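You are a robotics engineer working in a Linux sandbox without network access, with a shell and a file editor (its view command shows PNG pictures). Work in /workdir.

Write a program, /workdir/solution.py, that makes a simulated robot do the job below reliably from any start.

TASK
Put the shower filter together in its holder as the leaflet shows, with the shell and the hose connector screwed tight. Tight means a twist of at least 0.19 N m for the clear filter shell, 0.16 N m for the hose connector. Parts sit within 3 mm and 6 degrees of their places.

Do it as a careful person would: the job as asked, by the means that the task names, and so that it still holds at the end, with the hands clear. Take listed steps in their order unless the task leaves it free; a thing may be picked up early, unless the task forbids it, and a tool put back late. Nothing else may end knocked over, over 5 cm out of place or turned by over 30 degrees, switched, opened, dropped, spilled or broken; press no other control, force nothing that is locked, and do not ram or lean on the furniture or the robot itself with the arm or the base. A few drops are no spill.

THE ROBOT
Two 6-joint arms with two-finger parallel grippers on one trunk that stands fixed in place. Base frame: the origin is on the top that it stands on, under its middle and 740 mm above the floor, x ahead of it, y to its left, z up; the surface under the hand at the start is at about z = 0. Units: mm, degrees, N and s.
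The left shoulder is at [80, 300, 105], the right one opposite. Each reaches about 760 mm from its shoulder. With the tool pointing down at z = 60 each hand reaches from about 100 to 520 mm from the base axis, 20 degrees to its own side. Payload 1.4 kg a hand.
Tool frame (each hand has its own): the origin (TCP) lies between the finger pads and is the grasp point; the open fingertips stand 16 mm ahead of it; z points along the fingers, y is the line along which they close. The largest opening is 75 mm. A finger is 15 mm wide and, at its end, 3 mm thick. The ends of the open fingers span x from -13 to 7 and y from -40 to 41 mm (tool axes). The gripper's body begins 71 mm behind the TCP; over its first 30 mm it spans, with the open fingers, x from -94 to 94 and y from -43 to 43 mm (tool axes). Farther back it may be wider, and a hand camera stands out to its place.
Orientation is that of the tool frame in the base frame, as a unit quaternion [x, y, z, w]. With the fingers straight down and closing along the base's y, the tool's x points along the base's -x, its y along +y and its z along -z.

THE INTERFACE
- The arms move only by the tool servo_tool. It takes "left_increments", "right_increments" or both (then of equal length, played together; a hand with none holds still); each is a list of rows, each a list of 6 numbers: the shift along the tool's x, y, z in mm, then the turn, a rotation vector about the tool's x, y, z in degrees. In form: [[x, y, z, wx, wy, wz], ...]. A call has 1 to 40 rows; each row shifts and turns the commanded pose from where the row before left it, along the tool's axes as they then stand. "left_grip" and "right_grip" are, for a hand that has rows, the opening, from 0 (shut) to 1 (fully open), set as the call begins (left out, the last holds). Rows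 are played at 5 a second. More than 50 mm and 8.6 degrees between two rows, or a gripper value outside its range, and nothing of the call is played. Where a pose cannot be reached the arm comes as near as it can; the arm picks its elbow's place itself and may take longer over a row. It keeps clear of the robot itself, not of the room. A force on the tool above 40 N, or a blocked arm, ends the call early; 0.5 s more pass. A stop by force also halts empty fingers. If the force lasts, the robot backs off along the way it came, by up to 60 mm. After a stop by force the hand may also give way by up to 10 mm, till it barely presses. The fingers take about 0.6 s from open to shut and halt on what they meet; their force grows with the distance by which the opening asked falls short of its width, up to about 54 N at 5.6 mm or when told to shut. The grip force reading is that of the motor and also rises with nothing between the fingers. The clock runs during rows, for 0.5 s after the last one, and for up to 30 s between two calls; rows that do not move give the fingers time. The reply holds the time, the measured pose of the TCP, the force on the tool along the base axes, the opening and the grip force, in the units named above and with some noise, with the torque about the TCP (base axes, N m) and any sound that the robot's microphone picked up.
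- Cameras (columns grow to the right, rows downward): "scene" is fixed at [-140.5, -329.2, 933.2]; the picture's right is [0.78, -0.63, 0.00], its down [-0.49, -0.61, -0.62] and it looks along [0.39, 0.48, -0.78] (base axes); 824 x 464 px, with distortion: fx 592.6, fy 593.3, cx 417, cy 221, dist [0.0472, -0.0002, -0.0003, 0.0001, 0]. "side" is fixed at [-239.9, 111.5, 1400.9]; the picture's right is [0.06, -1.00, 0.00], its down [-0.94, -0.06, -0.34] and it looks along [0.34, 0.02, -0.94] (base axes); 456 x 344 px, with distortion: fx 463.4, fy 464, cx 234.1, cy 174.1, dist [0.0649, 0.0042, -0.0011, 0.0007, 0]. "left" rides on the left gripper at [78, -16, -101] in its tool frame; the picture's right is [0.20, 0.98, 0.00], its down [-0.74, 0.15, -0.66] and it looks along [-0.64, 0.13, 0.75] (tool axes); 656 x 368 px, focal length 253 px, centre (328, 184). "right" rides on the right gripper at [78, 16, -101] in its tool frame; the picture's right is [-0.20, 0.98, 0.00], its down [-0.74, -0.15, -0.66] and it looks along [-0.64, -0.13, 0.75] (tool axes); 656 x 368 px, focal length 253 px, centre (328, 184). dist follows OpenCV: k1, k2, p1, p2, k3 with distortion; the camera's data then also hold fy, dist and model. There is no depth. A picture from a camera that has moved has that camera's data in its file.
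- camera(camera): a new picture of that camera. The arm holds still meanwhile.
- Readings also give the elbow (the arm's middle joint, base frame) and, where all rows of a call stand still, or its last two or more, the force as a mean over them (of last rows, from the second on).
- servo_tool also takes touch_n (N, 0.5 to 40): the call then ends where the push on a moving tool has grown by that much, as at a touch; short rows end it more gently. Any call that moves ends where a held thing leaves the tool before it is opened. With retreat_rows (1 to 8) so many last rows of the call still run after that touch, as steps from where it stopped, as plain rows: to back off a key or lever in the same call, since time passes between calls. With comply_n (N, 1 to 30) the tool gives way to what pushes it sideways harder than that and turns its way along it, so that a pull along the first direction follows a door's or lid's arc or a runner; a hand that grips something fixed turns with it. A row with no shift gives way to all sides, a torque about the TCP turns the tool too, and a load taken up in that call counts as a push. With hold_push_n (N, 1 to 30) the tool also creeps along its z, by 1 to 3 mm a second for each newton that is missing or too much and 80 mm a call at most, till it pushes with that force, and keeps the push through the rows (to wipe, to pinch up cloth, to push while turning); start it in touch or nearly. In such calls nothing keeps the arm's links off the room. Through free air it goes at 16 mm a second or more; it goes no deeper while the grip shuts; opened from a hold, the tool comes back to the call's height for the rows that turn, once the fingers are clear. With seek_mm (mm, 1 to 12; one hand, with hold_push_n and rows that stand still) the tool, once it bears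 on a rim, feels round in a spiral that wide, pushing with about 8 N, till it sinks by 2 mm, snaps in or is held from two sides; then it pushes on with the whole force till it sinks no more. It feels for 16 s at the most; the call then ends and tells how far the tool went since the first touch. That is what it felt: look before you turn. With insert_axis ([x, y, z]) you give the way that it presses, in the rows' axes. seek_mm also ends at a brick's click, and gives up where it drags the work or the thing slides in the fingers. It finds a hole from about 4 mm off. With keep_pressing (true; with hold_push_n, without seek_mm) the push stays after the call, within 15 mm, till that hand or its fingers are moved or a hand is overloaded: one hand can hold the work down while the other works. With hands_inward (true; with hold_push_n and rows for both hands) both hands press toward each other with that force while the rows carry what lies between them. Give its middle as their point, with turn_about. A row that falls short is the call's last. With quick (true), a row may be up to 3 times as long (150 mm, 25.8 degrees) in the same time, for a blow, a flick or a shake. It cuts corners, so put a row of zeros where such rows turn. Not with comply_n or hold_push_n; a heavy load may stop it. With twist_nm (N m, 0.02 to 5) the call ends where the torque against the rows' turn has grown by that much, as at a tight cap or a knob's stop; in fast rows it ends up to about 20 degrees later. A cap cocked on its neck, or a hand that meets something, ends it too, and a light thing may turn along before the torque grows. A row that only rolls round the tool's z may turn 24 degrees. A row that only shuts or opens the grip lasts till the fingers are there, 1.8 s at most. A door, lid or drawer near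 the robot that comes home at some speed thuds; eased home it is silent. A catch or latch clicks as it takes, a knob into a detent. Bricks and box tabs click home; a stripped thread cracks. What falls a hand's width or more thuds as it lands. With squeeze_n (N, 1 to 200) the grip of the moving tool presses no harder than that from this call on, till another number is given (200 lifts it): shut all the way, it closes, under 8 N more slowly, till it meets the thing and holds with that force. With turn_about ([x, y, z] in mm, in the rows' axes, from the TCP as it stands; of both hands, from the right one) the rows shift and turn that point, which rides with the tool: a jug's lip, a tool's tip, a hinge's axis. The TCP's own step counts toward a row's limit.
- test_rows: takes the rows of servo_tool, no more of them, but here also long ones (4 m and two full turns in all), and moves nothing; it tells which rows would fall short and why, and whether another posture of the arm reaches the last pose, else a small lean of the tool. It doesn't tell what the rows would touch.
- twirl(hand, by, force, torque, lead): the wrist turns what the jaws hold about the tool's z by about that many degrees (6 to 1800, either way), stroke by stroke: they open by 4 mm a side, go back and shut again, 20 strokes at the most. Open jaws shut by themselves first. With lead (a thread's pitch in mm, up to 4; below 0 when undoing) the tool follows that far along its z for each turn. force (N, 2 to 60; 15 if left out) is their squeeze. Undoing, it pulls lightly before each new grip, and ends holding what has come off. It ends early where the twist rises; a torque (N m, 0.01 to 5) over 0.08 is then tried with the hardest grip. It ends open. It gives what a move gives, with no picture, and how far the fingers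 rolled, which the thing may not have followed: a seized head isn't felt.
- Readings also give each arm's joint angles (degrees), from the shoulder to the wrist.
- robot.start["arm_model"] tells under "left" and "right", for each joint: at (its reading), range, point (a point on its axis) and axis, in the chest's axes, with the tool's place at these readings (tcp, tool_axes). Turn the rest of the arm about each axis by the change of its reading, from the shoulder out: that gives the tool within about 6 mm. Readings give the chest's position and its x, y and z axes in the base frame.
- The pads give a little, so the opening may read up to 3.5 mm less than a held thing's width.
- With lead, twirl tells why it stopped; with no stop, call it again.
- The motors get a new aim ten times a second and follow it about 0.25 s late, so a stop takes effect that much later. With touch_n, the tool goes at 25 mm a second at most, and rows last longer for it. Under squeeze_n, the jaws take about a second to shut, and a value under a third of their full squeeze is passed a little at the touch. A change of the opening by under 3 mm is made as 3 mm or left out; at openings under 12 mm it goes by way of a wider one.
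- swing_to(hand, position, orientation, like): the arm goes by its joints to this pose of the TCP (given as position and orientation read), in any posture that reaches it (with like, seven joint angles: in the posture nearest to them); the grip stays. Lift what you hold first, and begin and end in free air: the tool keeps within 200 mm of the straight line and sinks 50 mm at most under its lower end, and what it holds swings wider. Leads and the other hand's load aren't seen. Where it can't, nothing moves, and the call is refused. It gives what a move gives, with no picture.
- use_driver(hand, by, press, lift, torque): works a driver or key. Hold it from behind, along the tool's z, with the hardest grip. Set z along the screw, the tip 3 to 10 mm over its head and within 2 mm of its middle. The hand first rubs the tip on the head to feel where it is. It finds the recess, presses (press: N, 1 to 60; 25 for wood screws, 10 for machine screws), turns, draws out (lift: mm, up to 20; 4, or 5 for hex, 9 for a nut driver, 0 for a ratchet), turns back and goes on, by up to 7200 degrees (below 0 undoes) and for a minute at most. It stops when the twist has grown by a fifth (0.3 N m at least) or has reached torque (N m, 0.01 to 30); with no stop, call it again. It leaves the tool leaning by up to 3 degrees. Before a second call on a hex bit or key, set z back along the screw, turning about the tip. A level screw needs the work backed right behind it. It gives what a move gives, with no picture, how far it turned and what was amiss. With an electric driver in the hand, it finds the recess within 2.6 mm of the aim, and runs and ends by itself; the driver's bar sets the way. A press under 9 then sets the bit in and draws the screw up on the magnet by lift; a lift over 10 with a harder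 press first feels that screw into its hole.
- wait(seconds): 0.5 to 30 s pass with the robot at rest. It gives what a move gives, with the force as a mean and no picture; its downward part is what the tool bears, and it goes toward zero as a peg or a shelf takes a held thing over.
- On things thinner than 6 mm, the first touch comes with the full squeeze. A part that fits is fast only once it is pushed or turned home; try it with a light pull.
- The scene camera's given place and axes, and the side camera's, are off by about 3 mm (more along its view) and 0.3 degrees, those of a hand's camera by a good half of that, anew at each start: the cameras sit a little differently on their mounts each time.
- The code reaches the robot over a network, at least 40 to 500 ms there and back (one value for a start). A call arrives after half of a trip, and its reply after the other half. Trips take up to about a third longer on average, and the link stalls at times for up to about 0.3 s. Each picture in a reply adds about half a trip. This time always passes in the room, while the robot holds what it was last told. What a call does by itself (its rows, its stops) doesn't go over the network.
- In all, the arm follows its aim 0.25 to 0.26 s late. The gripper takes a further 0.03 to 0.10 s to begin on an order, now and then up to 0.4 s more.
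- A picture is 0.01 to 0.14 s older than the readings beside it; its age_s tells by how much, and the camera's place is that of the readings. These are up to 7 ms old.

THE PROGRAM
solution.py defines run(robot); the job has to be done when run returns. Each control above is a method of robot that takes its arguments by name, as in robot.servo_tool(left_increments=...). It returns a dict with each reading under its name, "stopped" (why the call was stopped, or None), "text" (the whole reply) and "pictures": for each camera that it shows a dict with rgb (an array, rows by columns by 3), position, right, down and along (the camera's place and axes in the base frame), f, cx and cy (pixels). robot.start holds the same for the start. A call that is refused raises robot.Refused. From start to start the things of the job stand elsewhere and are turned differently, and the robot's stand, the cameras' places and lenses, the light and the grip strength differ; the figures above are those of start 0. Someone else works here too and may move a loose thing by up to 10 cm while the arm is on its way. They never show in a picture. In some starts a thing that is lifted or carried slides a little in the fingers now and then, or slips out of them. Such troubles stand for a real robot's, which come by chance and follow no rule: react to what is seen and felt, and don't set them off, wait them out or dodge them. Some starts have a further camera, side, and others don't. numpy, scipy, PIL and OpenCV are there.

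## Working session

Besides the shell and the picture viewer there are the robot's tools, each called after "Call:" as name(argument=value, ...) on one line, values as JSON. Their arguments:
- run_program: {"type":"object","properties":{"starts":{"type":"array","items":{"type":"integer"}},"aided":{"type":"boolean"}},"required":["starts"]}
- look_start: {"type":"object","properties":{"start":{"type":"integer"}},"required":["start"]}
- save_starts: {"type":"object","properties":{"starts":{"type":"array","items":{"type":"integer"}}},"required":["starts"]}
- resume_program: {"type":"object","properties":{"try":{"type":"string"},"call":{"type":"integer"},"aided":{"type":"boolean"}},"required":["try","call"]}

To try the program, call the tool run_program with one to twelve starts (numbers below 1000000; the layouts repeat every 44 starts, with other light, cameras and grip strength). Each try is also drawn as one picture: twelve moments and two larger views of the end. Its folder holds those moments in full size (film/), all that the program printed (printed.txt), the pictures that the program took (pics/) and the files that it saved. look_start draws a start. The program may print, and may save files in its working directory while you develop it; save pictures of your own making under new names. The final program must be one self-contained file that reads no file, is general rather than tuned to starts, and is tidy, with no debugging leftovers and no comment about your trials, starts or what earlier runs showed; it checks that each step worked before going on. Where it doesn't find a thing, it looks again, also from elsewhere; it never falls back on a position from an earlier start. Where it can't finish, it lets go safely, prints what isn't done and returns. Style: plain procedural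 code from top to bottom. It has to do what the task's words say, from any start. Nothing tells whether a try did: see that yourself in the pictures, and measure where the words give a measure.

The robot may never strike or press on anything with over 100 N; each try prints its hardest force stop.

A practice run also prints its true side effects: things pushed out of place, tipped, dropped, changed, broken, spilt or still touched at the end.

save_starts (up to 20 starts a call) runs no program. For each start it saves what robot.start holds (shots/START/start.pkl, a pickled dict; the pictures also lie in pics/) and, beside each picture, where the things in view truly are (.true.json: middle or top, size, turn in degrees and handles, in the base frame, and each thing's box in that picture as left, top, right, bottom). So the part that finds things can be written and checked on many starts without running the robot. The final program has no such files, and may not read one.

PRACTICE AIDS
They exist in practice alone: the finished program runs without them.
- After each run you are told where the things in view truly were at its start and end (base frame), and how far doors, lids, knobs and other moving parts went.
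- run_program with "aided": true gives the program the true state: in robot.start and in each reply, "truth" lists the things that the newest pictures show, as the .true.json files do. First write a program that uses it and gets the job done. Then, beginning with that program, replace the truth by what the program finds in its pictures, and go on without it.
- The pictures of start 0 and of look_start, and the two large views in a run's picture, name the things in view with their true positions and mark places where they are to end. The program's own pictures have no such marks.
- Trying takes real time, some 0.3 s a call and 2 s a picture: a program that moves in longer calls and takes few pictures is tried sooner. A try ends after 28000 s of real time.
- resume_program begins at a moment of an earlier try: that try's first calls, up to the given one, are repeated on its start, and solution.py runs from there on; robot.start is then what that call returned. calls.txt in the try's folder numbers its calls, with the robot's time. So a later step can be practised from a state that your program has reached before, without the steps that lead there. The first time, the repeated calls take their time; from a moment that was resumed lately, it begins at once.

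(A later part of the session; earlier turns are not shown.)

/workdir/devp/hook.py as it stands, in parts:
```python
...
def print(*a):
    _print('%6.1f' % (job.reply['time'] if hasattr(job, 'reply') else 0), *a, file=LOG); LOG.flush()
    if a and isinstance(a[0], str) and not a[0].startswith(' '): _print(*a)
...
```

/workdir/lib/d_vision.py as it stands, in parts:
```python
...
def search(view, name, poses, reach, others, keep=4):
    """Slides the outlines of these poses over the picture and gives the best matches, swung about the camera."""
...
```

```bash
cd /workdir && sed -n 331,640p lib/f_job.py
```

```text
        lower(hand, part.seat - 5, 12.0)
    job.things[name] = job.things["holder"] @ rise(part.seat + (part.thread if name in SCREWED else 0))
    job.seated.append(name)
    let_go(hand)


def coloured(view, name, pose):
    """How much a picture has a part's look where its upper half is at this pose."""
    if not hasattr(view, "like"):
        sort_colours(view)
    top = hulls(name)[-1]
    top[:, 2] = np.maximum(top[:, 2], SHAPES[name].height / 2)
    mask = paint(view, np.zeros_like(view.free), [top], pose) * view.free
    return (view.like[name] * mask).sum() / max(mask.sum(), 1)


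def seek_on_holder(view, name):
    """The fit of a part anywhere over its seat, and whether the picture bears it out."""
    part = SHAPES[name]
    trials = seat_of(name) @ rise(np.arange(0, part.gates[0][0] - part.seat + 5, 8.0))
    fit = max((locate(view, name, trial, [5, 5, 5, 6, 6, 0.01], 12) for trial in trials), key=lambda fit: fit.support)
    return fit, fit.support > 0.25 and coloured(view, name, fit.pose) > 0.5


def review_stack(view):
    """Checks the open stack from the top down. A part that lies on the holder but not in its place counts as loose."""
    for name in PARTS[len(job.seated)::-1]:
        if name in job.things and not on_holder(job.things[name]):
            continue
        if name in SCREWED and name in job.seated:
            return
        if name not in SCREWED:
            fit = see_seated(view, name, 4.0)
            print("   review", name, round(fit.support, 2), round(coloured(view, name, fit.pose), 2), fit.pose[2, 3] - SHAPES[name].seat)
            if fit.support > 0.25 and fit.pose[2, 3] < SHAPES[name].seat + 3 and coloured(view, name, fit.pose) > 0.5:
                job.seated = PARTS[:PARTS.index(name) + 1]
                job.things.update({part: seat_of(part) for part in job.seated})
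                return
        job.seated = PARTS[:PARTS.index(name)]
        job.things.pop(name, None)
        fit, there = seek_on_holder(view, name)
        if there:
            job.things[name] = fit.pose
            return


def view_stack(hand):
    """A picture of what stands in the holder, with its camera placed by the holder itself."""
    q = viewpoint(hand, job.things["holder"][:3, 3] + 70 * UP, 190)
    if q is None:
        raise Trouble("there is no view of the holder")
    park(other_hand(hand))
    travel(hand, q, FULL_OPENING)
    view = look(hand)
    if sight_holder(view):
        seen = view.pose @ job.arms[hand].sightings[-1][2]
        view.pose = frame(job.things["holder"][:3, 3] - seen[:3, 3]) @ view.pose
    return view


# ---------------------------------------------------------------- screwing

def swing(hand, axis, grip, first, last, sink=(0.0, 0.0), step=6.0, **options):
    """Turns the tool round an upright axis from one angle to another."""
    count = int(abs(last - first) / step) + 2
    path = joints_for(hand, axis @ rise(-np.linspace(*sink, count)) @ spin(np.linspace(first, last, count)) @ grip)[1:]
    if joint_room(hand, path).min() < -2:
        raise Trouble("the arm does not reach round the holder")
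    return follow(hand, path, **options)


def start_thread(hand):
    """Turns the load onto its thread and tries it with a light pull. Returns whether it holds."""
    grip, pose = inv(job.arms[hand].load[1]), load_pose(hand)
    axis, angle = frame(pose[:3, 3]), heading_of(pose)
    swing(hand, axis, grip, angle, angle - 80, (4.0, 5.0), free=False)
    height = load_pose(hand)[2, 3]
    print("   started", load_pose(hand)[:3, 3].round(1), job.reply[hand + "_ft_torque"])
    if dip(hand, height + 11) < height + 4:
        return True
    swing(hand, rise(11.0) @ axis, grip, angle - 80, angle)
    return False


def plan_strokes(name):
    """The hand, grip, starting angle and span that suit best for screwing a part."""
    plans = []
    for hand in job.hands:
        for tilt in TILTS[:7]:
            poses = job.things["holder"] @ rise(SHAPES[name].seat) @ spin(-AROUND) @ grip_on(name, tilt)
            runs = np.stack([rise(SHAPES[name].thread) @ poses, poses], 1)
            free = awkwardness(hand, runs, open_for(name), ["holder"] + job.seated) < 70
            steps = np.array([np.append(np.roll(free, -i), False).argmin() - 1 for i in range(len(free))])
            span = min(10 * steps.max(), 150)
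            plans.append((span - 2 * abs(tilt - 10), hand, tilt, -AROUND[steps.argmax()] - (10 * steps.max() - span) / 2, span))
    _, hand, tilt, start, span = max(plans)
    if span < 30:
        raise Trouble("no hand has room to turn the " + name)
    return hand, grip_on(name, tilt), start, span


def tighten(hand, name, grip, start):
    """Turns a part on in small steps with the hardest grip. Returns whether it came tight."""
    for angle in start - np.arange(0, 40, 2.0):
        swing(hand, job.things[name], grip, angle, angle - 2.0, free=False, rest=2)
        print("   tight", angle - start, job.reply[hand + "_ft_torque"], job.reply[hand + "_finger_force"], round(heading_of(inv(job.things[name]) @ true_tool(hand) @ inv(grip)) - start, 1) % 360 - 360)
        if job.reply[hand + "_ft_torque"][2] > SHAPES[name].tight:
            return True
    return False


def screw(name):
    """Screws a part down stroke by stroke, till it is tight."""
    part = SHAPES[name]
    hand, grip, start, span = plan_strokes(name)
    park(other_hand(hand))
    goal = joints_for(hand, job.things[name] @ spin(start) @ grip)
    travel(hand, lifted(hand, goal, part.height - part.hold + 18), open_for(name), within=2.0)
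    sight_holder(look(hand))
    go(hand, joint_line(hand, [true_joints(hand), goal], 0.4))
    resists, done = False, False
    for _ in range(int(1.8 * 360 * part.thread / part.pitch / span) + 4):
        settle(hand, joints_for(hand, job.things[name] @ spin(start) @ grip), 1.5)
        missed = abs(set_grip(hand, 0, 200 if resists else part.running, rows=6) - part.width + 1) > 4
        if missed:
            break
        if resists:
            done = resists = tighten(hand, name, grip, start)
        else:
            resists = bool(swing(hand, job.things[name], grip, start, start - span, (0.0, 1.0), 5.0, free=False, twist_nm=0.15))
            resists |= job.reply[hand + "_ft_torque"][2] > 0.22
        turned = (start - heading_of(inv(job.things[name]) @ true_tool(hand) @ inv(grip)) + 90) % 360 - 90
        print("  stroke", round(turned), resists, job.arms[hand].opening, job.reply[hand + "_finger_force"], job.reply[hand + "_ft_torque"], job.things[name][2, 3], (inv(job.things[name]) @ true_tool(hand) @ inv(grip))[:3, 3])
        job.things[name] = job.things["holder"] @ rise(max(job.things[name][2, 3] - part.pitch * turned / 360, part.seat))
        set_grip(hand, open_for(name), rows=4)
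        if done:
            break
        swing(hand, job.things[name], grip, start - turned, start, step=8.0)
    set_grip(hand, open_for(name), rows=2)
    withdraw(hand)
    fit = seek_on_holder(view_stack(hand), name)[0]
    lacking = fit.pose[2, 3] - part.seat
    print("   screwed", name, done, round(fit.support, 2), round(lacking, 1))
    if fit.support < 0.18:
        job.seated.remove(name)
        raise Trouble("the %s is no longer on the holder" % name)
    job.things[name] = seat_of(name) @ rise(max(lacking, 0))
    if done and lacking < 4:
        job.tight.append(name)
    elif lacking > part.thread - 2 and not missed:
        job.seated.remove(name)
        raise Trouble("the %s has not taken its thread" % name)
    else:
        raise Trouble("the %s has not come tight" % name)


# ---------------------------------------------------------------- the job

PATIENCE = 6


def way_out(name, direct):
    """For a part that no hand gets at: a neighbour to move first, or else a grip that wedges the fingertips in."""
    things = job.things
    gaps = {other: norm(middle_of(other, things[other]) - middle_of(name, things[name]))
            for other in PARTS if other in things and other != name and other not in job.seated}
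    near = [other for other in sorted(gaps, key=gaps.get) if gaps[other] < 170]
    job.things = {other: pose for other, pose in things.items() if other not in near}
    helps = np.isfinite(plan_grip(name, direct).cost)
    job.things = things
    for other, straight, close in [(other, False, ()) for other in near if helps] + [(name, direct, ["fingertips"])]:
        plan = plan_grip(other, straight, close)
        if np.isfinite(plan.cost):
            return other, plan
    if not on_holder(job.things[name]):
        job.passed.append((name, job.things.pop(name)[:3, 3]))
    raise Trouble("no hand can take the " + name)


def fetch(name, direct=True):
    """Finds a part, takes it and either seats it or puts it where it is easier to take."""
    if name in job.things and not on_holder(job.things[name]):
        plan = plan_grip(name, direct)
        job.last_seen[name] = job.things[name][:3, 3]
        inspect(name, plan.hand if np.isfinite(plan.cost) else nearer_hand(job.things[name][:3, 3]))
    if name not in job.things:
        find(name)
    plan = plan_grip(name, direct)
    if not np.isfinite(plan.cost):
        name, plan = way_out(name, direct)
    print(" plan", name, plan.hand, plan.tilt, plan.direct, round(plan.cost), "upright" if upright(job.things[name]) else "lying")
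    take(name, plan)
    if not plan.direct:
        put_down(plan.hand)
        return
    job.tried[name].append((plan.hand, plan.tilt))
    seat(plan.hand)
    if name not in SCREWED:
        review_stack(view_stack(plan.hand))


def crowded_parts():
    """The parts that would be hard to take once the parts before them stand in the holder."""
    loose, crowded = job.things, []
    for number, name in enumerate(PARTS):
        job.things = {other: pose for other, pose in loose.items() if other not in PARTS[:number]}
        job.seated = []
        now = plan_grip(name).cost
        job.seated = PARTS[:number]
        job.things.update({other: loose["holder"] @ rise(SHAPES[other].seat) for other in job.seated})
        if not plan_grip(name).cost < now + 45:
            crowded.append(name)
    job.things, job.seated = loose, []
    return crowded


def clear_away(hand):
    """Lifts the load off the holder, if it is there, and puts it on the table."""
    if on_holder(load_pose(hand)):
        top = SHAPES[job.arms[hand].load[0]].gates[0][0]
        glide(hand, tool_for(hand, job.things["holder"][:3, 3] + (top + 18) * UP), step=5.0)
    put_down(hand)


def set_down(hand):
    """Lowers the load right where it is, till it rests on something."""
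    for _ in range(40):
        height = load_pose(hand)[2, 3]
        if dip(hand, height - 12) > height - 4:
            break


def unload(hand):
    """Frees a hand of its load without dropping it: on a free spot, or else right where it is."""
    arm = job.arms[hand]
    for step in (clear_away, set_down, let_go):
        if arm.load:
            attempt(set_grip, hand, 0, SHAPES[arm.load[0]].squeeze, 8)
        if arm.load and still_holds(hand):
            attempt(step, hand)


def recover():
    """After a step that failed: frees the hands, and looks at what stands in the holder."""
    for hand in SIDE:
        unload(hand)
    review_stack(view_stack(job.hands[0]))


def attempt(step, *arguments):
    """Runs a step. Returns whether it went through."""
    try:
        step(*arguments)
        return True
    except (Trouble, ValueError, job.robot.Refused) as trouble:
        print("Trouble:", trouble)
        job.troubles.append(str(trouble))
        return False


def make_room():
    """Moves the parts aside that the growing stack would shut in."""
    for _ in range(6):
        for name in PARTS:
            if name not in job.things:
                find(name)
        crowded = crowded_parts()
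        if not crowded:
            break
        if not attempt(fetch, crowded[0], False):
            attempt(recover)


def assemble():
    for _ in range(30):
        loose = [name for name in PARTS if name not in job.seated]
        slack = [name for name in SCREWED if name in job.seated and name not in job.tight]
        if not loose and not slack or job.troubles and job.troubles.count(job.troubles[-1]) >= PATIENCE:
            break
        if not (attempt(screw, slack[0]) if slack else attempt(fetch, loose[0])):
            attempt(recover)


def prepare(robot):
    job.robot, job.things, job.last_seen, job.passed, job.seated, job.tight = robot, {}, {}, [], [], []
    job.cameras = [camera for camera in robot.start["pictures"] if camera not in SIDE]
    job.tried, job.demands, job.troubles = {name: [] for name in PARTS}, dict.fromkeys(PARTS, 1.0), []
    job.unknowns, job.shift, job.arms, job.hands = np.zeros(51), np.eye(4), {}, list(SIDE)
    for hand in SIDE:
        pose, picture = read_pose(robot.start, hand), robot.start["pictures"][hand]
        q = joints_for(hand, pose)
        job.arms[hand] = SimpleNamespace(q=q, aim=q, heading=np.zeros(6), drag=USUAL_DRAG.copy(), astray=False, load=None,
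                                         opening=robot.start[hand + "_grip_width"], errors=USUAL_ERRORS.copy(),
                                         mount=inv(pose) @ picture_pose(picture), sightings=[], barred=[])
        job.arms[hand].open_view = make_view(picture, hand)


def run(robot):
    prepare(robot)
    if attempt(survey):
        attempt(make_room)
        assemble()
    for hand in SIDE:
        unload(hand)
        attempt(park, hand)
    undone = ["the %s is not in place" % name for name in PARTS if name not in job.seated]
    undone += ["the %s is not tight" % name for name in SCREWED if name in job.seated and name not in job.tight]
    print("Not done: " + "; ".join(undone) if undone else "The filter is together and screwed tight.")
```

```bash
cd /workdir && cat lg.sh sm.sh && ls runs | tail -30 && grep -n "plan conn\|Trouble\|guess" runs/030_start8/log.txt | tail -40
```

```text
#!/bin/bash
# lg.sh RUN from to [all]: log lines between robot times
awk -v a=$2 -v b=$3 '$1+0>=a && $1+0<=b' runs/$1/log.txt | ( [ -n "$4" ] && cat || grep -v "^ *[0-9.]*   fit \|  guess \|STATE" ) | cut -c1-190
#!/bin/bash
# sm.sh RUNPREFIX: one line per try
for d in runs/$1*; do echo "${d#runs/} dips $(grep -c '   dip' $d/log.txt) offs $(grep -c '   off' $d/log.txt) started $(grep -c '   started' $d/log.txt) strokes $(grep -c '  stroke' $d/log.txt) finds $(grep -c '>> find' $d/log.txt) takes $(grep -c '>> take' $d/log.txt) sounds $(grep -c heard $d/log.txt) settle $(grep '   settle' $d/log.txt | awk '{print $3}' | sort -n | tail -2 | tr '\n' ' ') Fmax $(python3 - <<P
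import pickle,numpy as np
R=pickle.load(open('$d/log.pkl','rb'))['rec']
f=[(np.linalg.norm(o[h+'_contact_force']),i+1) for i,(k,kw,o) in enumerate(R) for h in ('left','right') if h+'_contact_force' in o]
print(' '.join('%.0f@%d'%x for x in sorted(f)[-3:]))
P
)"; done
027_start59
028_start27
028_start28
028_start29
028_start30
028_start31
028_start32
028_start33
028_start34
028_start35
029_start0
029_start2
029_start3
029_start39
029_start40
029_start41
029_start43
029_start8
030_start1101
030_start1202
030_start1303
030_start1404
030_start1505
030_start1606
030_start1707
030_start1808
030_start1909
030_start3
030_start43
030_start8
98: 137.5    guess [1.24 1.19 0.33] [ 217. -237.   37.] [-0.  0.  1.]
101: 137.5    guess [0.53 0.53 0.13] [ 216. -235.   31.] [1.  0.1 0.3]
104: 137.5    guess [0.63 0.63 0.1 ] [ 227. -236.   28.] [-0.9  0.   0.4]
118: 142.7    guess [0.47 0.47 0.14] [ 306. -387.   15.] [ 0.5  0.6 -0.5]
121: 142.7    guess [1.5  1.45 0.5 ] [ 308. -393.   12.] [0. 0. 1.]
124: 142.7    guess [0.77 0.77 0.2 ] [ 310. -386.   12.] [ 0.8 -0.3 -0.5]
127: 142.7    guess [0.44 0.44 0.13] [ 304. -387.   16.] [-0.8  0.3 -0.5]
142: 147.1    guess [1.53 1.48 0.52] [ 307. -394.   12.] [0. 0. 1.]
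145: 147.1    guess [1.52 1.47 0.52] [ 307. -394.   12.] [0. 0. 1.]
148: 147.1    guess [0.72 0.72 0.2 ] [ 298. -391.   13.] [-0.2 -0.8 -0.5]
151: 147.1    guess [0.44 0.44 0.13] [ 306. -389.   13.] [ 0.2  0.8 -0.5]
199: 227.3    guess [1.76 1.71 0.65] [384.  86.  36.] [-0. -0.  1.]
202: 227.3    guess [1.75 1.7  0.64] [384.  86.  36.] [-0. -0.  1.]
205: 227.3    guess [1.14 1.14 0.27] [395.  79.  25.] [-0.7  0.5  0.5]
208: 227.3    guess [1.23 1.23 0.32] [395.  79.  25.] [ 0.7 -0.5 -0.5]
257: 306.3    guess [1.28 1.23 0.32] [ 219. -237.   37.] [-0.  0.  1.]
260: 306.3    guess [1.27 1.22 0.32] [ 218. -237.   37.] [ 0. -0.  1.]
263: 306.3    guess [0.61 0.61 0.1 ] [ 228. -231.   18.] [ 0.8  0.6 -0. ]
266: 306.3    guess [0.66 0.66 0.18] [ 220. -237.   29.] [-0.9 -0.4 -0.3]
333: 387.8    guess [1.53 1.15 0.38] [398. 255.  27.] [-0.9 -0.4  0. ]
336: 387.8    guess [0.55 0.54 0.08] [389. 252.  51.] [-0.  0.  1.]
339: 387.8    guess [1.07 0.79 0.16] [396. 256.  28.] [-0.9 -0.4 -0. ]
342: 387.8    guess [0.97 0.9  0.21] [409. 261.  28.] [0.9 0.4 0. ]
369: 433.4    guess [1.46 1.14 0.41] [295. 251.  49.] [ 0. -0.  1.]
372: 433.4    guess [1.46 1.13 0.4 ] [295. 251.  49.] [ 0. -0.  1.]
375: 433.4    guess [0.36 0.36 0.09] [305. 246.  29.] [-0.7 -0.7  0. ]
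378: 433.4    guess [0.68 0.41 0.12] [316. 257.  27.] [ 0.7  0.7 -0. ]
546: 848.8    guess [1.47 1.42 0.45] [ 420. -192.   17.] [0. 0. 1.]
549: 848.8    guess [1.47 1.42 0.45] [ 420. -192.   18.] [ 0. -0.  1.]
552: 848.8    guess [0.75 0.75 0.14] [ 420. -183.   15.] [0.3 1.  0. ]
555: 848.8    guess [0.6  0.6  0.12] [ 419. -192.   15.] [-0.4 -0.9 -0. ]
556: 848.8  plan connector right 25 True 26 upright
572: 871.8 Trouble: stopped in row 9 (right hand): the held thing left the tool; the commanded pose is now the measured one
586: 893.1    guess [0.65 0.65 0.17] [ 436. -129.   20.] [-0.8 -0.2  0.5]
589: 893.1    guess [0.64 0.59 0.14] [ 428. -128.   17.] [-0.4 -0.   0.9]
592: 893.1    guess [1.   1.   0.32] [ 444. -131.   13.] [ 0.9 -0.1 -0.3]
595: 893.1    guess [0.6  0.6  0.13] [ 435. -130.   15.] [-1.   0.1  0. ]
596: 893.1  plan connector right 120 False 244 lying
610: 916.4 Trouble: there is no free spot for the connector
613: 919.3 Trouble: there is no free spot for the connector
```

```bash
cd /workdir && cat tt.py pv.py ov2.py rc.py env.py
```

```text
import pickle,sys
L=pickle.load(open('runs/%s/log.pkl'%sys.argv[1],'rb'))
last={}
for i,(k,kw,out) in enumerate(L['rec']):
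    for t in out.get('truth',[]):
        if sys.argv[2] in t['name']:
            v=(tuple(t['centre']),t['tilt'])
            if v!=last.get(t['name']): print(i+1,out.get('time'),t['name'],v,t['yaw']); last[t['name']]=v
from env import *
ims=[];lab=[]
for a in sys.argv[1:]:
    r,ks=a.split(':'); L=loadrun('runs/'+r)
    for k in ks.split(','):
        im=cv2.imread(L['files'][int(k)]+'.png'); ims.append(cv2.resize(im,(656,368))); lab.append(f'{r} {k}')
mont(ims,'v/a.png',2,labels=lab)
from env import *
ims=[];lab=[]
for a in sys.argv[1:]:
    r,k=a.split(':'); L=loadrun('runs/'+r); F=L['fits'][int(k)]; v=fitview(L,F)
    ims.append(overlay(v,F['name'],[F['pose']],F['others'],620)); lab.append(f"{a} {F['name']} {F['support']:.2f}")
mont(ims,'v/a.png',3,labels=lab)
from env import *
import builtins
# rc.py name RUN:pics : recognise offline
name=sys.argv[1]
for a in sys.argv[2:]:
    r,ks=a.split(':'); L=loadrun('runs/'+r)
    for k in map(int,ks.split(',')):
        v=snapview(L,k)
        T=[t for t in L['rec'][k-1][2].get('truth',[]) if NAMES.get(t['name'])==name]
        print(k,[(t['centre'],t['tilt']) for t in T]); print(recognise(v,name))
from dev import *
import glob,sys
for f in sorted(glob.glob('/workdir/lib/[a-z]_*.py')): exec(compile(open(f).read(),f,'exec'))
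_h=open('/workdir/devp/hook.py').read()
exec(_h[_h.index('def overlay'):_h.index('_locate = locate')]); exec(_h[_h.index('NAMES = '):])
def rundir(r): return glob.glob(f'/workdir/runs/{r}*')[0] if not os.path.isdir(str(r)) else r
def loadrun(r):
    d=rundir(r); L=pickle.load(open(d+'/log.pkl','rb')); L['dir']=d
    fs=sorted((f[:-4] for f in glob.glob(d+'/pics/*.png') if not os.path.basename(f).startswith('000')),key=lambda f:int(os.path.basename(f).split('_')[0]))
    calls=[i+1 for i,r in enumerate(L['rec']) if r[0]=='camera']
    L['files']=dict(zip(calls[::-1],fs[::-1])); return L
def fitview(L,F):
    p=loadpic(L['files'][F['pic']])
    v=make_view(p,'x'); v.camera=F['camera']; v.pose=F['vpose']; v.free=np.unpackbits(F['free'])[:v.free.size].reshape(v.free.shape)
    return v
job.shift=np.eye(4)
def snapview(L,k):
    """restores the job as it was at picture k and returns the view"""
    job.demands=dict.fromkeys(PARTS,1.0); job.passed=[]; vars(job).update(pickle.loads(L["snap"][k])); cam=L['rec'][k-1][1]['camera']
    return make_view(loadpic(L['files'][k]),cam)
```

```bash
cd /workdir && sed -n 570,640p runs/030_start8/log.txt | cut -c1-220; python3 tt.py 030_start8 connector | tail; python3 tt.py 030_start1606 connector | tail -20; grep -n "plan conn\|Trouble" runs/030_start1606/log.txt
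```

```text
 868.4   >> seat ['right'] call 387
 868.4   REPLY 388 stopped in row 9 (right hand): the held thing left the tool; the commanded pose is now the measured one ["right joints allow a turn about the tool's z of: [140.0, -100.0]", 'stopped in row 9 (right han
 871.8 Trouble: stopped in row 9 (right hand): the held thing left the tool; the commanded pose is now the measured one
 871.8   >> recover [] call 388
 879.4   fit 253 pic 392 right sight_holder holder sup 0.40 155 [-0.2 -0.3 -0.2  0.2 -0.   0. ] at [315.4  -8.5  -0.2]
 879.4   >> review_stack [] call 392
 879.4   fit 254 pic 392 right <genexpr> connector sup 0.06 131 [-5.9 -1.6 -4.1 -1.8  1.2 -0. ] at [309.7 -10.  134.9]
 879.4   fit 255 pic 392 right <genexpr> connector sup 0.04 144 [-3.7 -2.3 -3.4  2.3 -1.3 -0. ] at [311.9 -10.6 143.6]
 879.4   fit 256 pic 392 right <genexpr> connector sup 0.04 144 [-3.3  1.7 -0.6  0.2  0.5 -0. ] at [312.2  -6.7 154.4]
 879.4   STATE 392 ('connector',)
 879.4   >> find ['connector'] call 392
 885.7   detect connector pic 395 ['scene', 'side'] 0.66 (array([ 436., -131.,   15.]), array([-0.9, -0.3,  0. ])) [([431.0, -131.0, 14.0], 108)]
 885.7   >> inspect ['connector', 'right'] call 395
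 893.1   detect connector pic 397 ['right'] 0.58 (array([ 439., -130.,   18.]), array([0., 0., 1.])) [([431.0, -131.0, 14.0], 108)]
 893.1   fit 257 pic 397 right fit_on_table connector sup 0.11 137 [-0.  -0.5 -1.8  3.8 -0.  -0. ] at [ 452.1 -124.4   14.7]
 893.1   fit 258 pic 397 right fit_leaning connector sup 0.19 145 [  2.8   0.2   0.9  -0.7 -28.4  -0. ] at [ 451.3 -124.8   11.9]
 893.1    guess [0.65 0.65 0.17] [ 436. -129.   20.] [-0.8 -0.2  0.5]
 893.1   fit 259 pic 397 right fit_on_table connector sup 0.12 145 [-2.4 -1.6 -0.4  0.  -0.   0. ] at [ 436.9 -131.5   -0.4]
 893.1   fit 260 pic 397 right fit_leaning connector sup 0.16 156 [ -1.9   3.5   1.5   0.6 -23.3  -0. ] at [ 435.  -128.     1.2]
 893.1    guess [0.64 0.59 0.14] [ 428. -128.   17.] [-0.4 -0.   0.9]
 893.1   fit 261 pic 397 right fit_on_table connector sup 0.14 83 [ 0.6  2.3 -7.3  6.2  0.  -0. ] at [ 417.5 -128.4   14.1]
 893.1   fit 262 pic 397 right fit_leaning connector sup 0.36 66 [-5.2  0.3  9.8 -0.3 19.3 -0. ] at [ 427.3 -129.2   19.3]
 893.1    guess [1.   1.   0.32] [ 444. -131.   13.] [ 0.9 -0.1 -0.3]
 893.1   fit 263 pic 397 right fit_on_table connector sup 0.13 138 [-0.2  1.6  0.2  3.9 -0.   0. ] at [ 452.6 -131.3   14.9]
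 893.1   fit 264 pic 397 right fit_leaning connector sup 0.15 145 [ -4.3  -6.2  -1.8  -9.2 -16.4  -0.1] at [ 454.9 -125.3   19.2]
 893.1    guess [0.6  0.6  0.13] [ 435. -130.   15.] [-1.   0.1  0. ]
 893.1  plan connector right 120 False 244 lying
 893.1   >> take ['connector'] call 397
 899.8    settle 1.2
 899.8   fit 265 pic 400 right fit_on_table connector sup 0.37 62 [-0.6 -0.5  0.7 -1.   0.  -0. ] at [ 425.8 -126.4   19.7]
 899.8   fit 266 pic 400 right fit_on_table connector sup 0.37 62 [ 0.2  2.6 -1.9 -1.1  0.  -0. ] at [ 425.8 -126.4   19.8]
 899.8    see_part connector 0.68 0.37
 901.7    settle 1.0
 904.4   fit 267 pic 403 right fit_on_table connector sup 0.37 55 [ 0.3 -2.1  1.2 -0.3  0.   0. ] at [ 425.3 -126.9   18.9]
 904.4   fit 268 pic 403 right fit_on_table connector sup 0.37 55 [ 0.9 -0.6 -0.2 -0.6  0.1  0. ] at [ 425.3 -127.    18.9]
 904.4    see_part connector 0.61 0.37
 906.2    settle 1.7
 916.4   fit 269 pic 410 right see_load connector sup 0.26 30 [ 1.5  1.3  0.5 -0.1 -2.6  0. ] at [ 425.8 -125.2   32.7]
 916.4   fit 270 pic 410 right see_load connector sup 0.29 20 [-9.2 -0.1 -4.7 -0.  26.6  0. ] at [ 424.4 -126.5   44.5]
 916.4   >> put_down ['right'] call 410
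 916.4 Trouble: there is no free spot for the connector
 916.4   >> recover [] call 410
 919.3   >> put_down ['right'] call 411
 919.3 Trouble: there is no free spot for the connector
 924.2    dip [ 422.  -127.5   33.1] 31.280065267862604 [-0.79, -0.36, 0.07]
 926.7    dip [ 421.3 -127.7   30.2] 21.145029277634592 [-2.16, -0.79, 3.97]
 929.0   >> let_go ['right'] call 415
 936.2   fit 271 pic 419 right sight_holder holder sup 0.40 150 [-0.2  0.1 -0.1 -0.  -0.1 -0.2] at [315.3  -8.1  -0.1]
 936.2   >> review_stack [] call 419
 942.5 Not done: the connector is not in place
 942.5   errors {'left': array([ 1.4,  0.5, -0.7, -0.5, -0.5,  0.3]), 'right': array([-0.5, -0.1,  0.3, -3.3,  1.5,  0.2])} [315.49  -8.28   0.  ] [10.31  7.02  0.  ]
386 868.4 hose connector ((401.0, -192.0, 31.0), 2) 168.0
387 None hose connector ((401.0, -193.0, 31.0), 2) 168.0
388 871.8 hose connector ((431.0, -131.0, 14.0), 108) -44.0
408 914.5 hose connector ((432.0, -130.0, 14.0), 108) -38.0
409 916.4 hose connector ((431.0, -130.0, 29.0), 108) -36.0
411 919.3 hose connector ((432.0, -130.0, 29.0), 108) -37.0
412 921.8 hose connector ((431.0, -130.0, 28.0), 108) -36.0
413 924.2 hose connector ((429.0, -131.0, 17.0), 110) -33.0
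414 926.7 hose connector ((428.0, -131.0, 15.0), 110) -32.0
416 930.6 hose connector ((429.0, -129.0, 14.0), 108) -13.0
1 4.6 hose connector ((371.0, -181.0, 18.0), 0) 78.0
414 1002.2 hose connector ((370.0, -179.0, 18.0), 0) 78.0
415 1004.0 hose connector ((367.0, -180.0, 36.0), 0) 78.0
417 1006.9 hose connector ((397.0, -232.0, 14.0), 108) 2.0
448 1091.5 hose connector ((396.0, -233.0, 14.0), 108) -5.0
449 1093.5 hose connector ((397.0, -233.0, 32.0), 108) -5.0
451 1096.8 hose connector ((417.0, -285.0, 14.0), 108) 13.0
189: 174.7 Trouble: the strainer has moved
355: 396.9 Trouble: stopped in row 7 (right hand): the held thing left the tool; the commanded pose is now the measured one
408: 453.8 Trouble: stopped in row 20 (right hand): the held thing left the tool; the commanded pose is now the measured one
738: 986.9  plan connector right 20 True 20 upright
754:1006.9 Trouble: stopped in row 6 (right hand): the held thing left the tool; the commanded pose is now the measured one
808:1067.4  plan connector right -90 False 214 lying
823:1096.8 Trouble: stopped in row 7 (right hand): the held thing left the tool; the commanded pose is now the measured one
```

```bash
cd /workdir && for d in runs/02[4-9]* runs/030*; do n=$(grep -c "left the tool" $d/log.txt); m=$(grep -c "Trouble: .*left the tool" $d/log.txt); s=$(grep -c "Trouble: .*slipped" $d/log.txt); [ $m -gt 0 -o $s -gt 0 ] && echo $d $m $s; done; grep -h "lying" runs/02[4-9]*/log.txt runs/030*/log.txt | grep plan | awk '{print $3,$4,$5,$6,$7,$8}' | sort | uniq -c | sort -k2 | head -80
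```

```text
runs/024_start16 2 0
runs/026_start21 0 1
runs/028_start29 1 0
runs/029_start3 1 0
runs/030_start1303 3 0
runs/030_start1606 4 0
runs/030_start1909 1 0
runs/030_start8 1 0
      1 connector right -90 False 214 lying
      1 connector right 120 False 244 lying
      1 connector right 50 False 109 lying
      1 connector right 70 False 122 lying
      1 core left 60 False 54 lying
      1 core right -60 False 66 lying
      1 core right -75 False 207 lying
      2 shell left -40 False 46 lying
      2 shell left -40 False 50 lying
      1 shell left -40 False 51 lying
      1 shell left -50 False 53 lying
      1 shell left -60 False 57 lying
      1 shell left 45 False 42 lying
      2 shell left 45 False 43 lying
      1 shell left 45 False 59 lying
      1 shell left 45 False 63 lying
      2 shell left 50 False 41 lying
      1 shell left 50 False 44 lying
      1 shell left 55 False 41 lying
      1 shell left 55 False 42 lying
      1 shell left 55 False 45 lying
      1 shell left 55 False 53 lying
      1 shell left 55 False 69 lying
      1 shell left 60 False 44 lying
      1 shell left 60 False 45 lying
      1 shell left 60 False 46 lying
      1 shell left 60 False 48 lying
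      1 shell left 60 False 50 lying
      1 shell left 60 False 72 lying
      1 shell left 60 False 75 lying
      1 shell left 60 False 85 lying
      2 shell left 70 False 89 lying
      1 shell left 70 False 93 lying
      1 shell left 80 False 189 lying
      1 shell left 90 False 192 lying
      5 shell left 90 False 194 lying
      1 shell left 90 False 201 lying
      1 shell right -40 False 45 lying
      1 shell right -40 False 47 lying
      1 shell right -40 False 72 lying
      1 shell right -40 False 79 lying
      1 shell right -50 False 73 lying
      1 shell right -60 False 51 lying
      1 shell right -60 False 57 lying
      1 shell right -60 False 61 lying
      1 shell right -60 False 75 lying
      1 shell right -60 False 83 lying
      1 shell right 50 False 44 lying
      1 shell right 90 False 194 lying
      1 sleeve left -40 False 47 lying
      1 sleeve left -40 False 59 lying
      1 sleeve left -50 False 56 lying
      1 sleeve right -40 False 59 lying
      1 sleeve right -50 False 60 lying
      1 sleeve right 60 False 49 lying
```

```bash
cd /workdir && cat > d2.py <<'E'
import pickle,glob,collections
C=collections.defaultdict(set)
for d in sorted(glob.glob('runs/0[123]*')):
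    try: L=pickle.load(open(d+'/log.pkl','rb'))
    except Exception: continue
    for i,(k,kw,out) in enumerate(L['rec']):
        if k!='camera': continue
        for t in out.get('truth',[]):
            if t.get('tilt',0)>8 and t['centre'][2]<32: C[(t['name'],t['tilt'],t['centre'][2])].add(d[5:])
for k in sorted(C): print(k,len(C[k]),sorted(C[k])[:4])
E
python3 d2.py
cat > d3.py <<'E'
import pickle,glob,numpy as np
from scipy.spatial.transform import Rotation
import re
for d in sorted(glob.glob('runs/02[5-9]*')+glob.glob('runs/030*')):
    ls=[l for l in open(d+'/log.txt') if ' see_load ' in l and ' fit ' in l]
    for a,b in zip(ls[::2],ls[1::2]):
        pa,pb=[re.search(r'sup ([\d.]+) (\d+)',x).groups() for x in (a,b)]
        sa,na,sb,nb=float(pa[0]),int(pa[1]),float(pb[0]),int(pb[1])
        old=sb>1.08*sa; new=sb*min(nb,80)**.5>1.08*sa*min(na,80)**.5
        if old or new: print(d[5:],old,new,a[7:130].split('at')[0].strip(),'|',b[b.index('sup'):].split('at')[0])
E
python3 d3.py
```

```text
('carbon core', 85, 18.0) 1 ['011_start13']
('carbon core', 90, 13.0) 4 ['021_start9', '023_start14', '029_start3', '030_start1707']
('carbon core', 90, 18.0) 1 ['021_start5']
('carbon core', 90, 27.0) 1 ['030_start1707']
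('carbon core', 90, 30.0) 1 ['030_start1707']
('clear filter shell', 90, 29.0) 73 ['011_start13', '011_start2', '014_start13', '014_start3']
('hose connector', 90, 15.0) 1 ['024_start16']
('hose connector', 108, 14.0) 3 ['024_start16', '030_start1606', '030_start8']
('hose connector', 108, 29.0) 1 ['030_start8']
('pleated sleeve', 90, 20.0) 5 ['011_start13', '021_start5', '026_start21', '030_start1303']
('pleated sleeve', 90, 31.0) 1 ['030_start1303']
026_start19 True True fit 92 pic 70 right see_load strainer sup 0.37 63 [-0.3 -0.4  1.9 -0.   0.4  0. ] | sup 0.41 63 [-1.1 -0.2  2.8  0.   0.1  0. ] 
026_start21 True True fit 120 pic 75 left see_load strainer sup 0.35 62 [-0.8  0.4  0.1 -0.  -0.5 -0. ] | sup 0.38 63 [-0.4  0.5  1.8 -0.  -6.6 -0. ] 
026_start21 False True fit 230 pic 209 left see_load core sup 0.50 68 [ 0.4  0.1 -0.9  0.1  1.1 -0. ] | sup 0.54 70 [ 2.6  0.4 -3.8  0.2 -1.5 -0. ] 
026_start21 True True fit 246 pic 238 left see_load core sup 0.49 68 [ 0.4  0.  -0.7  0.1  0.8  0. ] | sup 0.57 68 [ 2.4  0.3 -3.3  0.4 -1.8  0. ] 
026_start21 True True fit 263 pic 280 right see_load core sup 0.32 66 [ 5.7  2.9 -3.3 -0.1 -5.2 -0. ] | sup 0.42 69 [ 9.1  2.5 -6.9  0.3 -5.2 -0. ] 
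026_start21 True True fit 363 pic 420 left see_load sleeve sup 0.18 83 [-2.3  0.9 -1.7 -0.3 -5.1  0. ] | sup 0.29 85 [-11.5   2.3 -29.5  -0.7   1.5  -0. ] 
026_start21 True True fit 463 pic 536 left see_load sleeve sup 0.34 84 [ 0.3  0.3 -0.4  0.6  0.6  0. ] | sup 0.40 82 [-2.   0.1  3.6  0.9  1.1  0. ] 
026_start23 True False fit 125 pic 80 left see_load core sup 0.47 64 [ 0.3  0.5  1.1 -0.1 -1.  -0. ] | sup 0.51 63 [-0.2  0.4  2.1  0.1 -2.5  0. ] 
026_start37 True True fit 167 pic 162 left see_load sleeve sup 0.28 83 [-1.5 -0.4  0.8 -0.3  0.1  0. ] | sup 0.32 83 [-3.1  0.3  1.2  0.   0.4 -0. ] 
027_start20 True False fit 145 pic 90 right see_load core sup 0.49 67 [-1.9  0.6  1.3  0.   0.6 -0. ] | sup 0.53 66 [-2.7  0.8  2.7 -0.1 -0.2 -0. ] 
027_start24 True True fit 158 pic 136 right see_load sleeve sup 0.26 87 [ 2.6  0.4 -0.6 -0.1 -0.6 -0. ] | sup 0.31 85 [ 3.3  0.8 -0.8  0.  -0.8 -0. ] 
027_start24 True True fit 169 pic 152 right see_load sleeve sup 0.24 86 [-0.3  0.2  0.4  0.  -0.5  0. ] | sup 0.26 90 [ 0.9 -0.  -1.9  0.3  2.2  0. ] 
027_start25 True True fit 128 pic 84 left see_load core sup 0.44 67 [-0.6 -0.5  0.2  0.2 -0.3  0. ] | sup 0.49 67 [-2.6 -0.8  2.9  0.1  1.8  0. ] 
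027_start25 True True fit 165 pic 127 left see_load sleeve sup 0.38 79 [-0.3 -0.   0.5  0.1 -0.3 -0. ] | sup 0.43 77 [-1.7 -0.1  3.4  0.2 -1.8 -0. ] 
027_start59 True False fit 196 pic 102 right see_load strainer sup 0.37 63 [ 0.9 -1.5  1.2 -0.   0.7 -0. ] | sup 0.40 60 [ 1.2 -1.4  3.3 -0.  -5.4 -0. ] 
027_start59 True True fit 259 pic 168 right see_load sleeve sup 0.26 81 [-1.9 -2.2  0.3  0.1  0.3 -0. ] | sup 0.29 81 [-2.1 -2.3  0.4  0.2  0.5 -0. ] 
027_start59 True True fit 339 pic 288 right see_load connector sup 0.42 95 [-0.7  0.2 -5.9 -0.1  1.8 -0. ] | sup 0.48 96 [-0.   0.  -6.6 -0.2  2.6 -0. ] 
028_start27 True True fit 201 pic 177 left see_load sleeve sup 0.29 86 [ 1.   0.3 -1.4 -0.3  1.2 -0. ] | sup 0.32 86 [ 1.2  0.3 -1.7 -0.4  1.5 -0. ] 
028_start28 True True fit 174 pic 148 left see_load sleeve sup 0.27 87 [-0.7 -0.2  1.3  0.1 -1.4  0. ] | sup 0.32 85 [-0.9 -0.3  1.6  0.1 -1.7  0. ] 
028_start29 True True fit 112 pic 70 right see_load strainer sup 0.11 73 [-4.9  0.5 -2.3 -0.  -1.8 -0. ] | sup 0.45 89 [ -1.7   0.5 -15.5   0.1   1.    0. ] 
028_start29 True True fit 138 pic 100 left see_load core sup 0.43 66 [ 2.  -0.9  0.1  0.1 -1.2  0. ] | sup 0.47 66 [-0.1 -1.2  2.9 -0.   0.8  0. ] 
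028_start29 True True fit 171 pic 136 left see_load sleeve sup 0.32 81 [ 0.  -0.  -0.1 -0.1  0.4 -0. ] | sup 0.38 78 [-1.5  0.   3.1  0.1 -1.5  0. ] 
028_start29 True True fit 183 pic 157 left see_load sleeve sup 0.38 79 [-0.1 -0.  -0.1 -0.   0.1 -0. ] | sup 0.42 77 [-1.6 -0.   3.   0.3 -1.7  0. ] 
028_start29 True True fit 275 pic 248 left see_load shell sup 0.26 145 [-2.8 -1.3 -5.5 -0.5  0.   0. ] | sup 0.45 146 [-0.1 -0.  -7.2 -0.1 -0.3  0. ] 
028_start30 True True fit 184 pic 149 right see_load sleeve sup 0.35 84 [-0.1 -0.   0.2 -0.1 -0.2 -0. ] | sup 0.38 86 [ 1.1 -0.4 -2.5  0.2  2.6  0. ] 
028_start33 True True fit 183 pic 124 left see_load sleeve sup 0.27 83 [ 1.7  1.2  0.7  0.  -0.5 -0. ] | sup 0.32 84 [ 2.1  1.3  0.1 -0.1 -0.  -0. ] 
028_start33 True False fit 194 pic 138 left see_load sleeve sup 0.37 80 [-1.3  0.2  2.4  0.1 -1.8  0. ] | sup 0.40 79 [-1.4  0.1  2.6  0.2 -2.   0. ] 
028_start33 True True fit 237 pic 180 left see_load shell sup 0.25 129 [ 0.5  0.8 -0.8 -0.2  0.6 -0. ] | sup 0.28 129 [-0.2  0.8 -1.  -0.1  1.8  0. ] 
028_start35 True True fit 228 pic 215 left see_load shell sup 0.30 127 [-0.6  0.8  0.9 -0.1  1.1  0. ] | sup 0.34 128 [-1.   0.7  0.8 -0.5  1.9 -0. ] 
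028_start35 True True fit 230 pic 218 left see_load shell sup 0.28 129 [ 1.6 -0.3 -0.7  0.5 -1.4  0. ] | sup 0.37 130 [ 4.8  0.3  0.2  0.8 -2.7 -0. ] 
029_start0 True True fit 131 pic 83 left see_load core sup 0.43 68 [ 0.8 -0.5 -0.3  0.1 -0.8 -0. ] | sup 0.51 66 [-0.  -0.7  1.8  0.3 -4.3 -0. ] 
029_start0 True True fit 229 pic 182 left see_load shell sup 0.31 141 [-3.3 -1.2 -3.7 -0.5  1.2 -0. ] | sup 0.37 144 [ 0.2  0.1 -4.4  0.   0.1  0. ] 
029_start2 True True fit 104 pic 62 right see_load shell sup 0.14 186 [-7.4  0.   0.  -0.6  1.7  0. ] | sup 0.22 184 [-8.6  0.4 -5.1 -0.4  2.  -0. ] 
029_start3 True True fit 134 pic 81 left see_load core sup 0.47 62 [-1.4  1.1  1.2 -0.   0.5  0. ] | sup 0.53 60 [-1.2  1.   1.8  0.4 -4.  -0. ] 
029_start3 True True fit 186 pic 134 left see_load core sup 0.44 65 [ 0.9  1.2  0.3 -0.1 -0.9  0. ] | sup 0.51 65 [ 0.   1.   2.4  0.4 -4.1 -0. ] 
029_start39 True True fit 102 pic 55 left see_load strainer sup 0.35 64 [-1.7  1.2  2.   0.1 -0.6  0. ] | sup 0.39 64 [-2.1  1.1  2.8  0.1 -1.2 -0. ] 
029_start40 False True fit 123 pic 85 left see_load core sup 0.45 63 [-0.2  0.   0.4 -0.1 -0.3 -0. ] | sup 0.48 65 [-2.2 -0.3  3.1 -0.1  2.1 -0. ] 
029_start40 True True fit 156 pic 115 left see_load sleeve sup 0.34 79 [-1.2 -0.1  1.1  0.   0.   0. ] | sup 0.40 77 [-2.2 -0.3  3.5  0.3 -1.2  0. ] 
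029_start43 True True fit 132 pic 90 left see_load core sup 0.28 70 [-1.6 -1.  -1.3  0.1 -1.1 -0. ] | sup 0.57 78 [ -0.7  -0.9 -19.1  -0.1  -0.4   0. ] 
029_start43 True True fit 165 pic 125 right see_load sleeve sup 0.28 88 [-0.7  0.1  0.7  0.  -1.1 -0. ] | sup 0.33 88 [-3.2  0.2  0.5  0.1  0.6  0. ] 
029_start8 True True fit 90 pic 51 right see_load strainer sup 0.34 66 [-0.8  0.2  0.8 -0.1  0.7  0. ] | sup 0.38 68 [-1.8  0.3  1.5 -0.1  2.3 -0. ] 
030_start1101 True True fit 132 pic 86 right see_load core sup 0.40 66 [ 1.   0.5  0.2 -0.2 -1.2  0. ] | sup 0.47 65 [-1.   0.8  3.  -0.1  0.9  0. ] 
030_start1101 True True fit 212 pic 175 left see_load shell sup 0.21 182 [-4.1 -0.3  0.8  0.1  1.  -0. ] | sup 0.24 178 [-1.3 -0.8  3.7  0.3  0.2 -0. ] 
030_start1202 True True fit 225 pic 214 left see_load shell sup 0.34 125 [ 1.1 -1.3  2.7  0.2 -0.2  0. ] | sup 0.37 125 [ 1.1 -1.3  2.7  0.2 -0.1 -0. ] 
030_start1303 True True fit 236 pic 213 right see_load sleeve sup 0.22 52 [ 2.9 -2.4  0.3 -0.1  2.1  0. ] | sup 0.24 51 [ 4.9 -2.5  0.6 -0.1 -0.3 -0. ] 
030_start1303 False True fit 298 pic 268 left see_load sleeve sup 0.39 46 [ 0.  -0.6 -1.5  0.2  0.2 -0. ] | sup 0.42 47 [-2.  -0.6 -2.1  0.2  1.7 -0. ] 
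030_start1303 True True fit 300 pic 271 left see_load sleeve sup 0.49 46 [ 0.2  0.1 -0.9 -0.  -0.2 -0. ] | sup 0.59 71 [ 1.7 -0.2  2.5  0.  -1.6  0. ] 
030_start1606 True True fit 127 pic 59 right see_load strainer sup 0.37 67 [-0.7  1.4  1.  -0.1  1.6  0. ] | sup 0.41 66 [-1.6  1.6  1.8 -0.1  2.8 -0. ] 
030_start1606 True False fit 153 pic 90 left see_load core sup 0.43 68 [-0.4 -0.3  0.3  0.4 -1.   0. ] | sup 0.47 66 [-2.4 -0.5  2.3  0.1  1.7  0. ] 
030_start1606 True True fit 191 pic 146 right see_load sleeve sup 0.28 86 [ 3.3  1.1 -0.7 -0.1 -4.2  0. ] | sup 0.31 86 [ 2.8  1.2 -1.1 -0.1 -0.1 -0. ] 
030_start1606 True True fit 220 pic 173 right see_load sleeve sup 0.35 79 [ 0.5  1.1  2.1 -0.  -0.2 -0. ] | sup 0.42 71 [-11.6   0.8  -0.6  -0.4   8.6  -0. ] 
030_start1606 True True fit 251 pic 196 right see_load sleeve sup 0.48 47 [ 0.   0.1  0.2 -0.   0.1 -0. ] | sup 0.53 93 [-14.8   0.9   5.1  -0.1  11.9   0. ] 
030_start1606 True True fit 396 pic 450 right see_load connector sup 0.34 105 [-4.1  1.8 -0.6 -0.   6.3  0. ] | sup 0.38 105 [-5.2  1.8 -0.6  0.1  7.8  0. ] 
030_start1707 True True fit 298 pic 281 left see_load shell sup 0.18 130 [ 1.2 -0.5  0.3  0.1  0.8  0. ] | sup 0.20 128 [-1.7 -0.3 -0.5  0.1  2.8  0. ] 
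030_start1808 True True fit 131 pic 82 left see_load strainer sup 0.35 68 [-2.6 -0.6 -4.2  0.   0.9 -0. ] | sup 0.40 69 [-1.7 -0.5 -5.8 -0.1  1.8 -0. ] 
030_start1808 True True fit 162 pic 114 left see_load core sup 0.46 67 [-1.  -1.1  0.8  0.2 -0.3  0. ] | sup 0.53 64 [-2.9 -1.4  3.3  0.1  2.4 -0. ] 
030_start1808 True True fit 205 pic 168 left see_load sleeve sup 0.33 86 [-0.4  0.2  0.4  0.3  1.3  0. ] | sup 0.38 84 [-3.2  0.1  4.5  0.2  0.8  0. ] 
030_start1909 True True fit 215 pic 180 left see_load shell sup 0.33 143 [ 2.1  0.  -1.7 -0.1 -0.5 -0. ] | sup 0.38 134 [ 2.4  0.1 -1.2  0.2 -2.1 -0. ] 
030_start1909 True True fit 281 pic 273 right see_load shell sup 0.29 142 [-2.4  0.9 -5.3  0.5  0.1 -0. ] | sup 0.38 143 [-0.4  0.2 -5.7  0.3 -0.4 -0. ] 
030_start1909 True True fit 285 pic 277 right see_load shell sup 0.34 146 [-0.5  0.4 -5.6  0.1 -0.1 -0. ] | sup 0.38 147 [ 0.4  0.1 -5.8  0.  -0.3 -0. ] 
030_start8 True False fit 269 pic 410 right see_load connector sup 0.26 30 [ 1.5  1.3  0.5 -0.1 -2.6  0. ] | sup 0.29 20 [-9.2 -0.1 -4.7 -0.  26.6  0. ] 
```

```bash
cd /workdir && python3 tt.py 030_start1606 sleeve | head -40; ./lg.sh 030_start1606 375 460
```

```text
1 4.6 pleated sleeve ((342.0, -332.0, 38.0), 0) -29.0
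145 393.7 pleated sleeve ((341.0, -332.0, 58.0), 0) -29.0
147 396.9 pleated sleeve ((410.0, -388.0, 20.0), 90) 45.0
172 447.9 pleated sleeve ((409.0, -388.0, 36.0), 91) 47.0
174 453.8 pleated sleeve ((320.0, -440.0, 20.0), 90) 100.0
175 456.2 pleated sleeve ((321.0, -448.0, 20.0), 90) -80.0
192 496.4 pleated sleeve ((322.0, -448.0, 41.0), 90) -82.0
194 505.9 pleated sleeve ((299.0, -351.0, 68.0), 179) -117.0
195 507.3 pleated sleeve ((300.0, -350.0, 68.0), 179) -117.0
197 509.8 pleated sleeve ((296.0, -355.0, 53.0), 169) -117.0
198 512.4 pleated sleeve ((294.0, -352.0, 40.0), 171) -117.0
212 541.2 pleated sleeve ((290.0, -355.0, 38.0), 180) -117.0
213 543.2 pleated sleeve ((289.0, -355.0, 57.0), 180) -117.0
215 550.6 pleated sleeve ((299.0, -61.0, 210.0), 180) -65.0
217 553.8 pleated sleeve ((301.0, -62.0, 176.0), 180) -65.0
218 556.0 pleated sleeve ((300.0, -63.0, 176.0), 179) -65.0
219 558.2 pleated sleeve ((300.0, -62.0, 176.0), 180) -65.0
221 561.0 pleated sleeve ((300.0, -61.0, 176.0), 179) -65.0
222 563.2 pleated sleeve ((302.0, -61.0, 176.0), 180) -65.0
224 566.5 pleated sleeve ((304.0, -59.0, 160.0), 177) -65.0
225 568.9 pleated sleeve ((303.0, -58.0, 142.0), 177) -65.0
226 571.2 pleated sleeve ((304.0, -57.0, 125.0), 177) -64.0
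227 573.6 pleated sleeve ((303.0, -58.0, 106.0), 177) -64.0
229 576.5 pleated sleeve ((305.0, -58.0, 106.0), 178) -65.0
231 579.7 pleated sleeve ((305.0, -58.0, 94.0), 175) -65.0
232 581.4 pleated sleeve ((305.0, -58.0, 93.0), 178) -65.0
233 583.2 pleated sleeve ((303.0, -60.0, 93.0), 180) -64.0
288 712.9 pleated sleeve ((303.0, -59.0, 93.0), 180) -65.0
 376.1    settle 2.6
 383.3    see_part sleeve 0.62 0.27
 385.4    settle 1.6
 393.7   >> seat ['right'] call 146
 393.7   REPLY 147 stopped in row 7 (right hand): the held thing left the tool; the commanded pose is now the measured one ["right joints allow a turn about the tool's z of: [130.0, -120.0]"
 396.9 Trouble: stopped in row 7 (right hand): the held thing left the tool; the commanded pose is now the measured one
 396.9   >> recover [] call 147
 404.1   >> review_stack [] call 151
 404.1    review sleeve 0.05 0.22 -3.5600721712982306
 404.1    review core 0.61 0.94 -3.005007988091009
 404.1   >> find ['sleeve'] call 151
 410.3   detect sleeve pic 154 ['scene', 'side'] 1.33 (array([ 410., -386.,   21.]), array([-0.7,  0.7,  0. ])) [([410.0, -388.0, 20.0], 90)]
 410.3   >> inspect ['sleeve', 'right'] call 154
 415.4    see_part connector 0.0 0.0
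 415.4   detect sleeve pic 156 ['right'] 0.79 (array([ 406., -385.,   21.]), array([-0.7,  0.7,  0. ])) [([410.0, -388.0, 20.0], 90)]
 415.4  plan sleeve right -50 False 60 lying
 415.4   >> take ['sleeve'] call 156
 422.9    settle 3.5
 426.7    see_part sleeve 0.47 0.37
 430.4    settle 0.8
 432.9    see_part sleeve 0.15 0.35
 435.0    settle 2.2
 447.9   >> put_down ['right'] call 173
 447.9   REPLY 174 stopped in row 20 (right hand): the held thing left the tool; the commanded pose is now the measured one ["right joints allow a turn about the tool's z of: [150.0, -90.0]"
 453.8 Trouble: stopped in row 20 (right hand): the held thing left the tool; the commanded pose is now the measured one
 453.8   >> recover [] call 174
```

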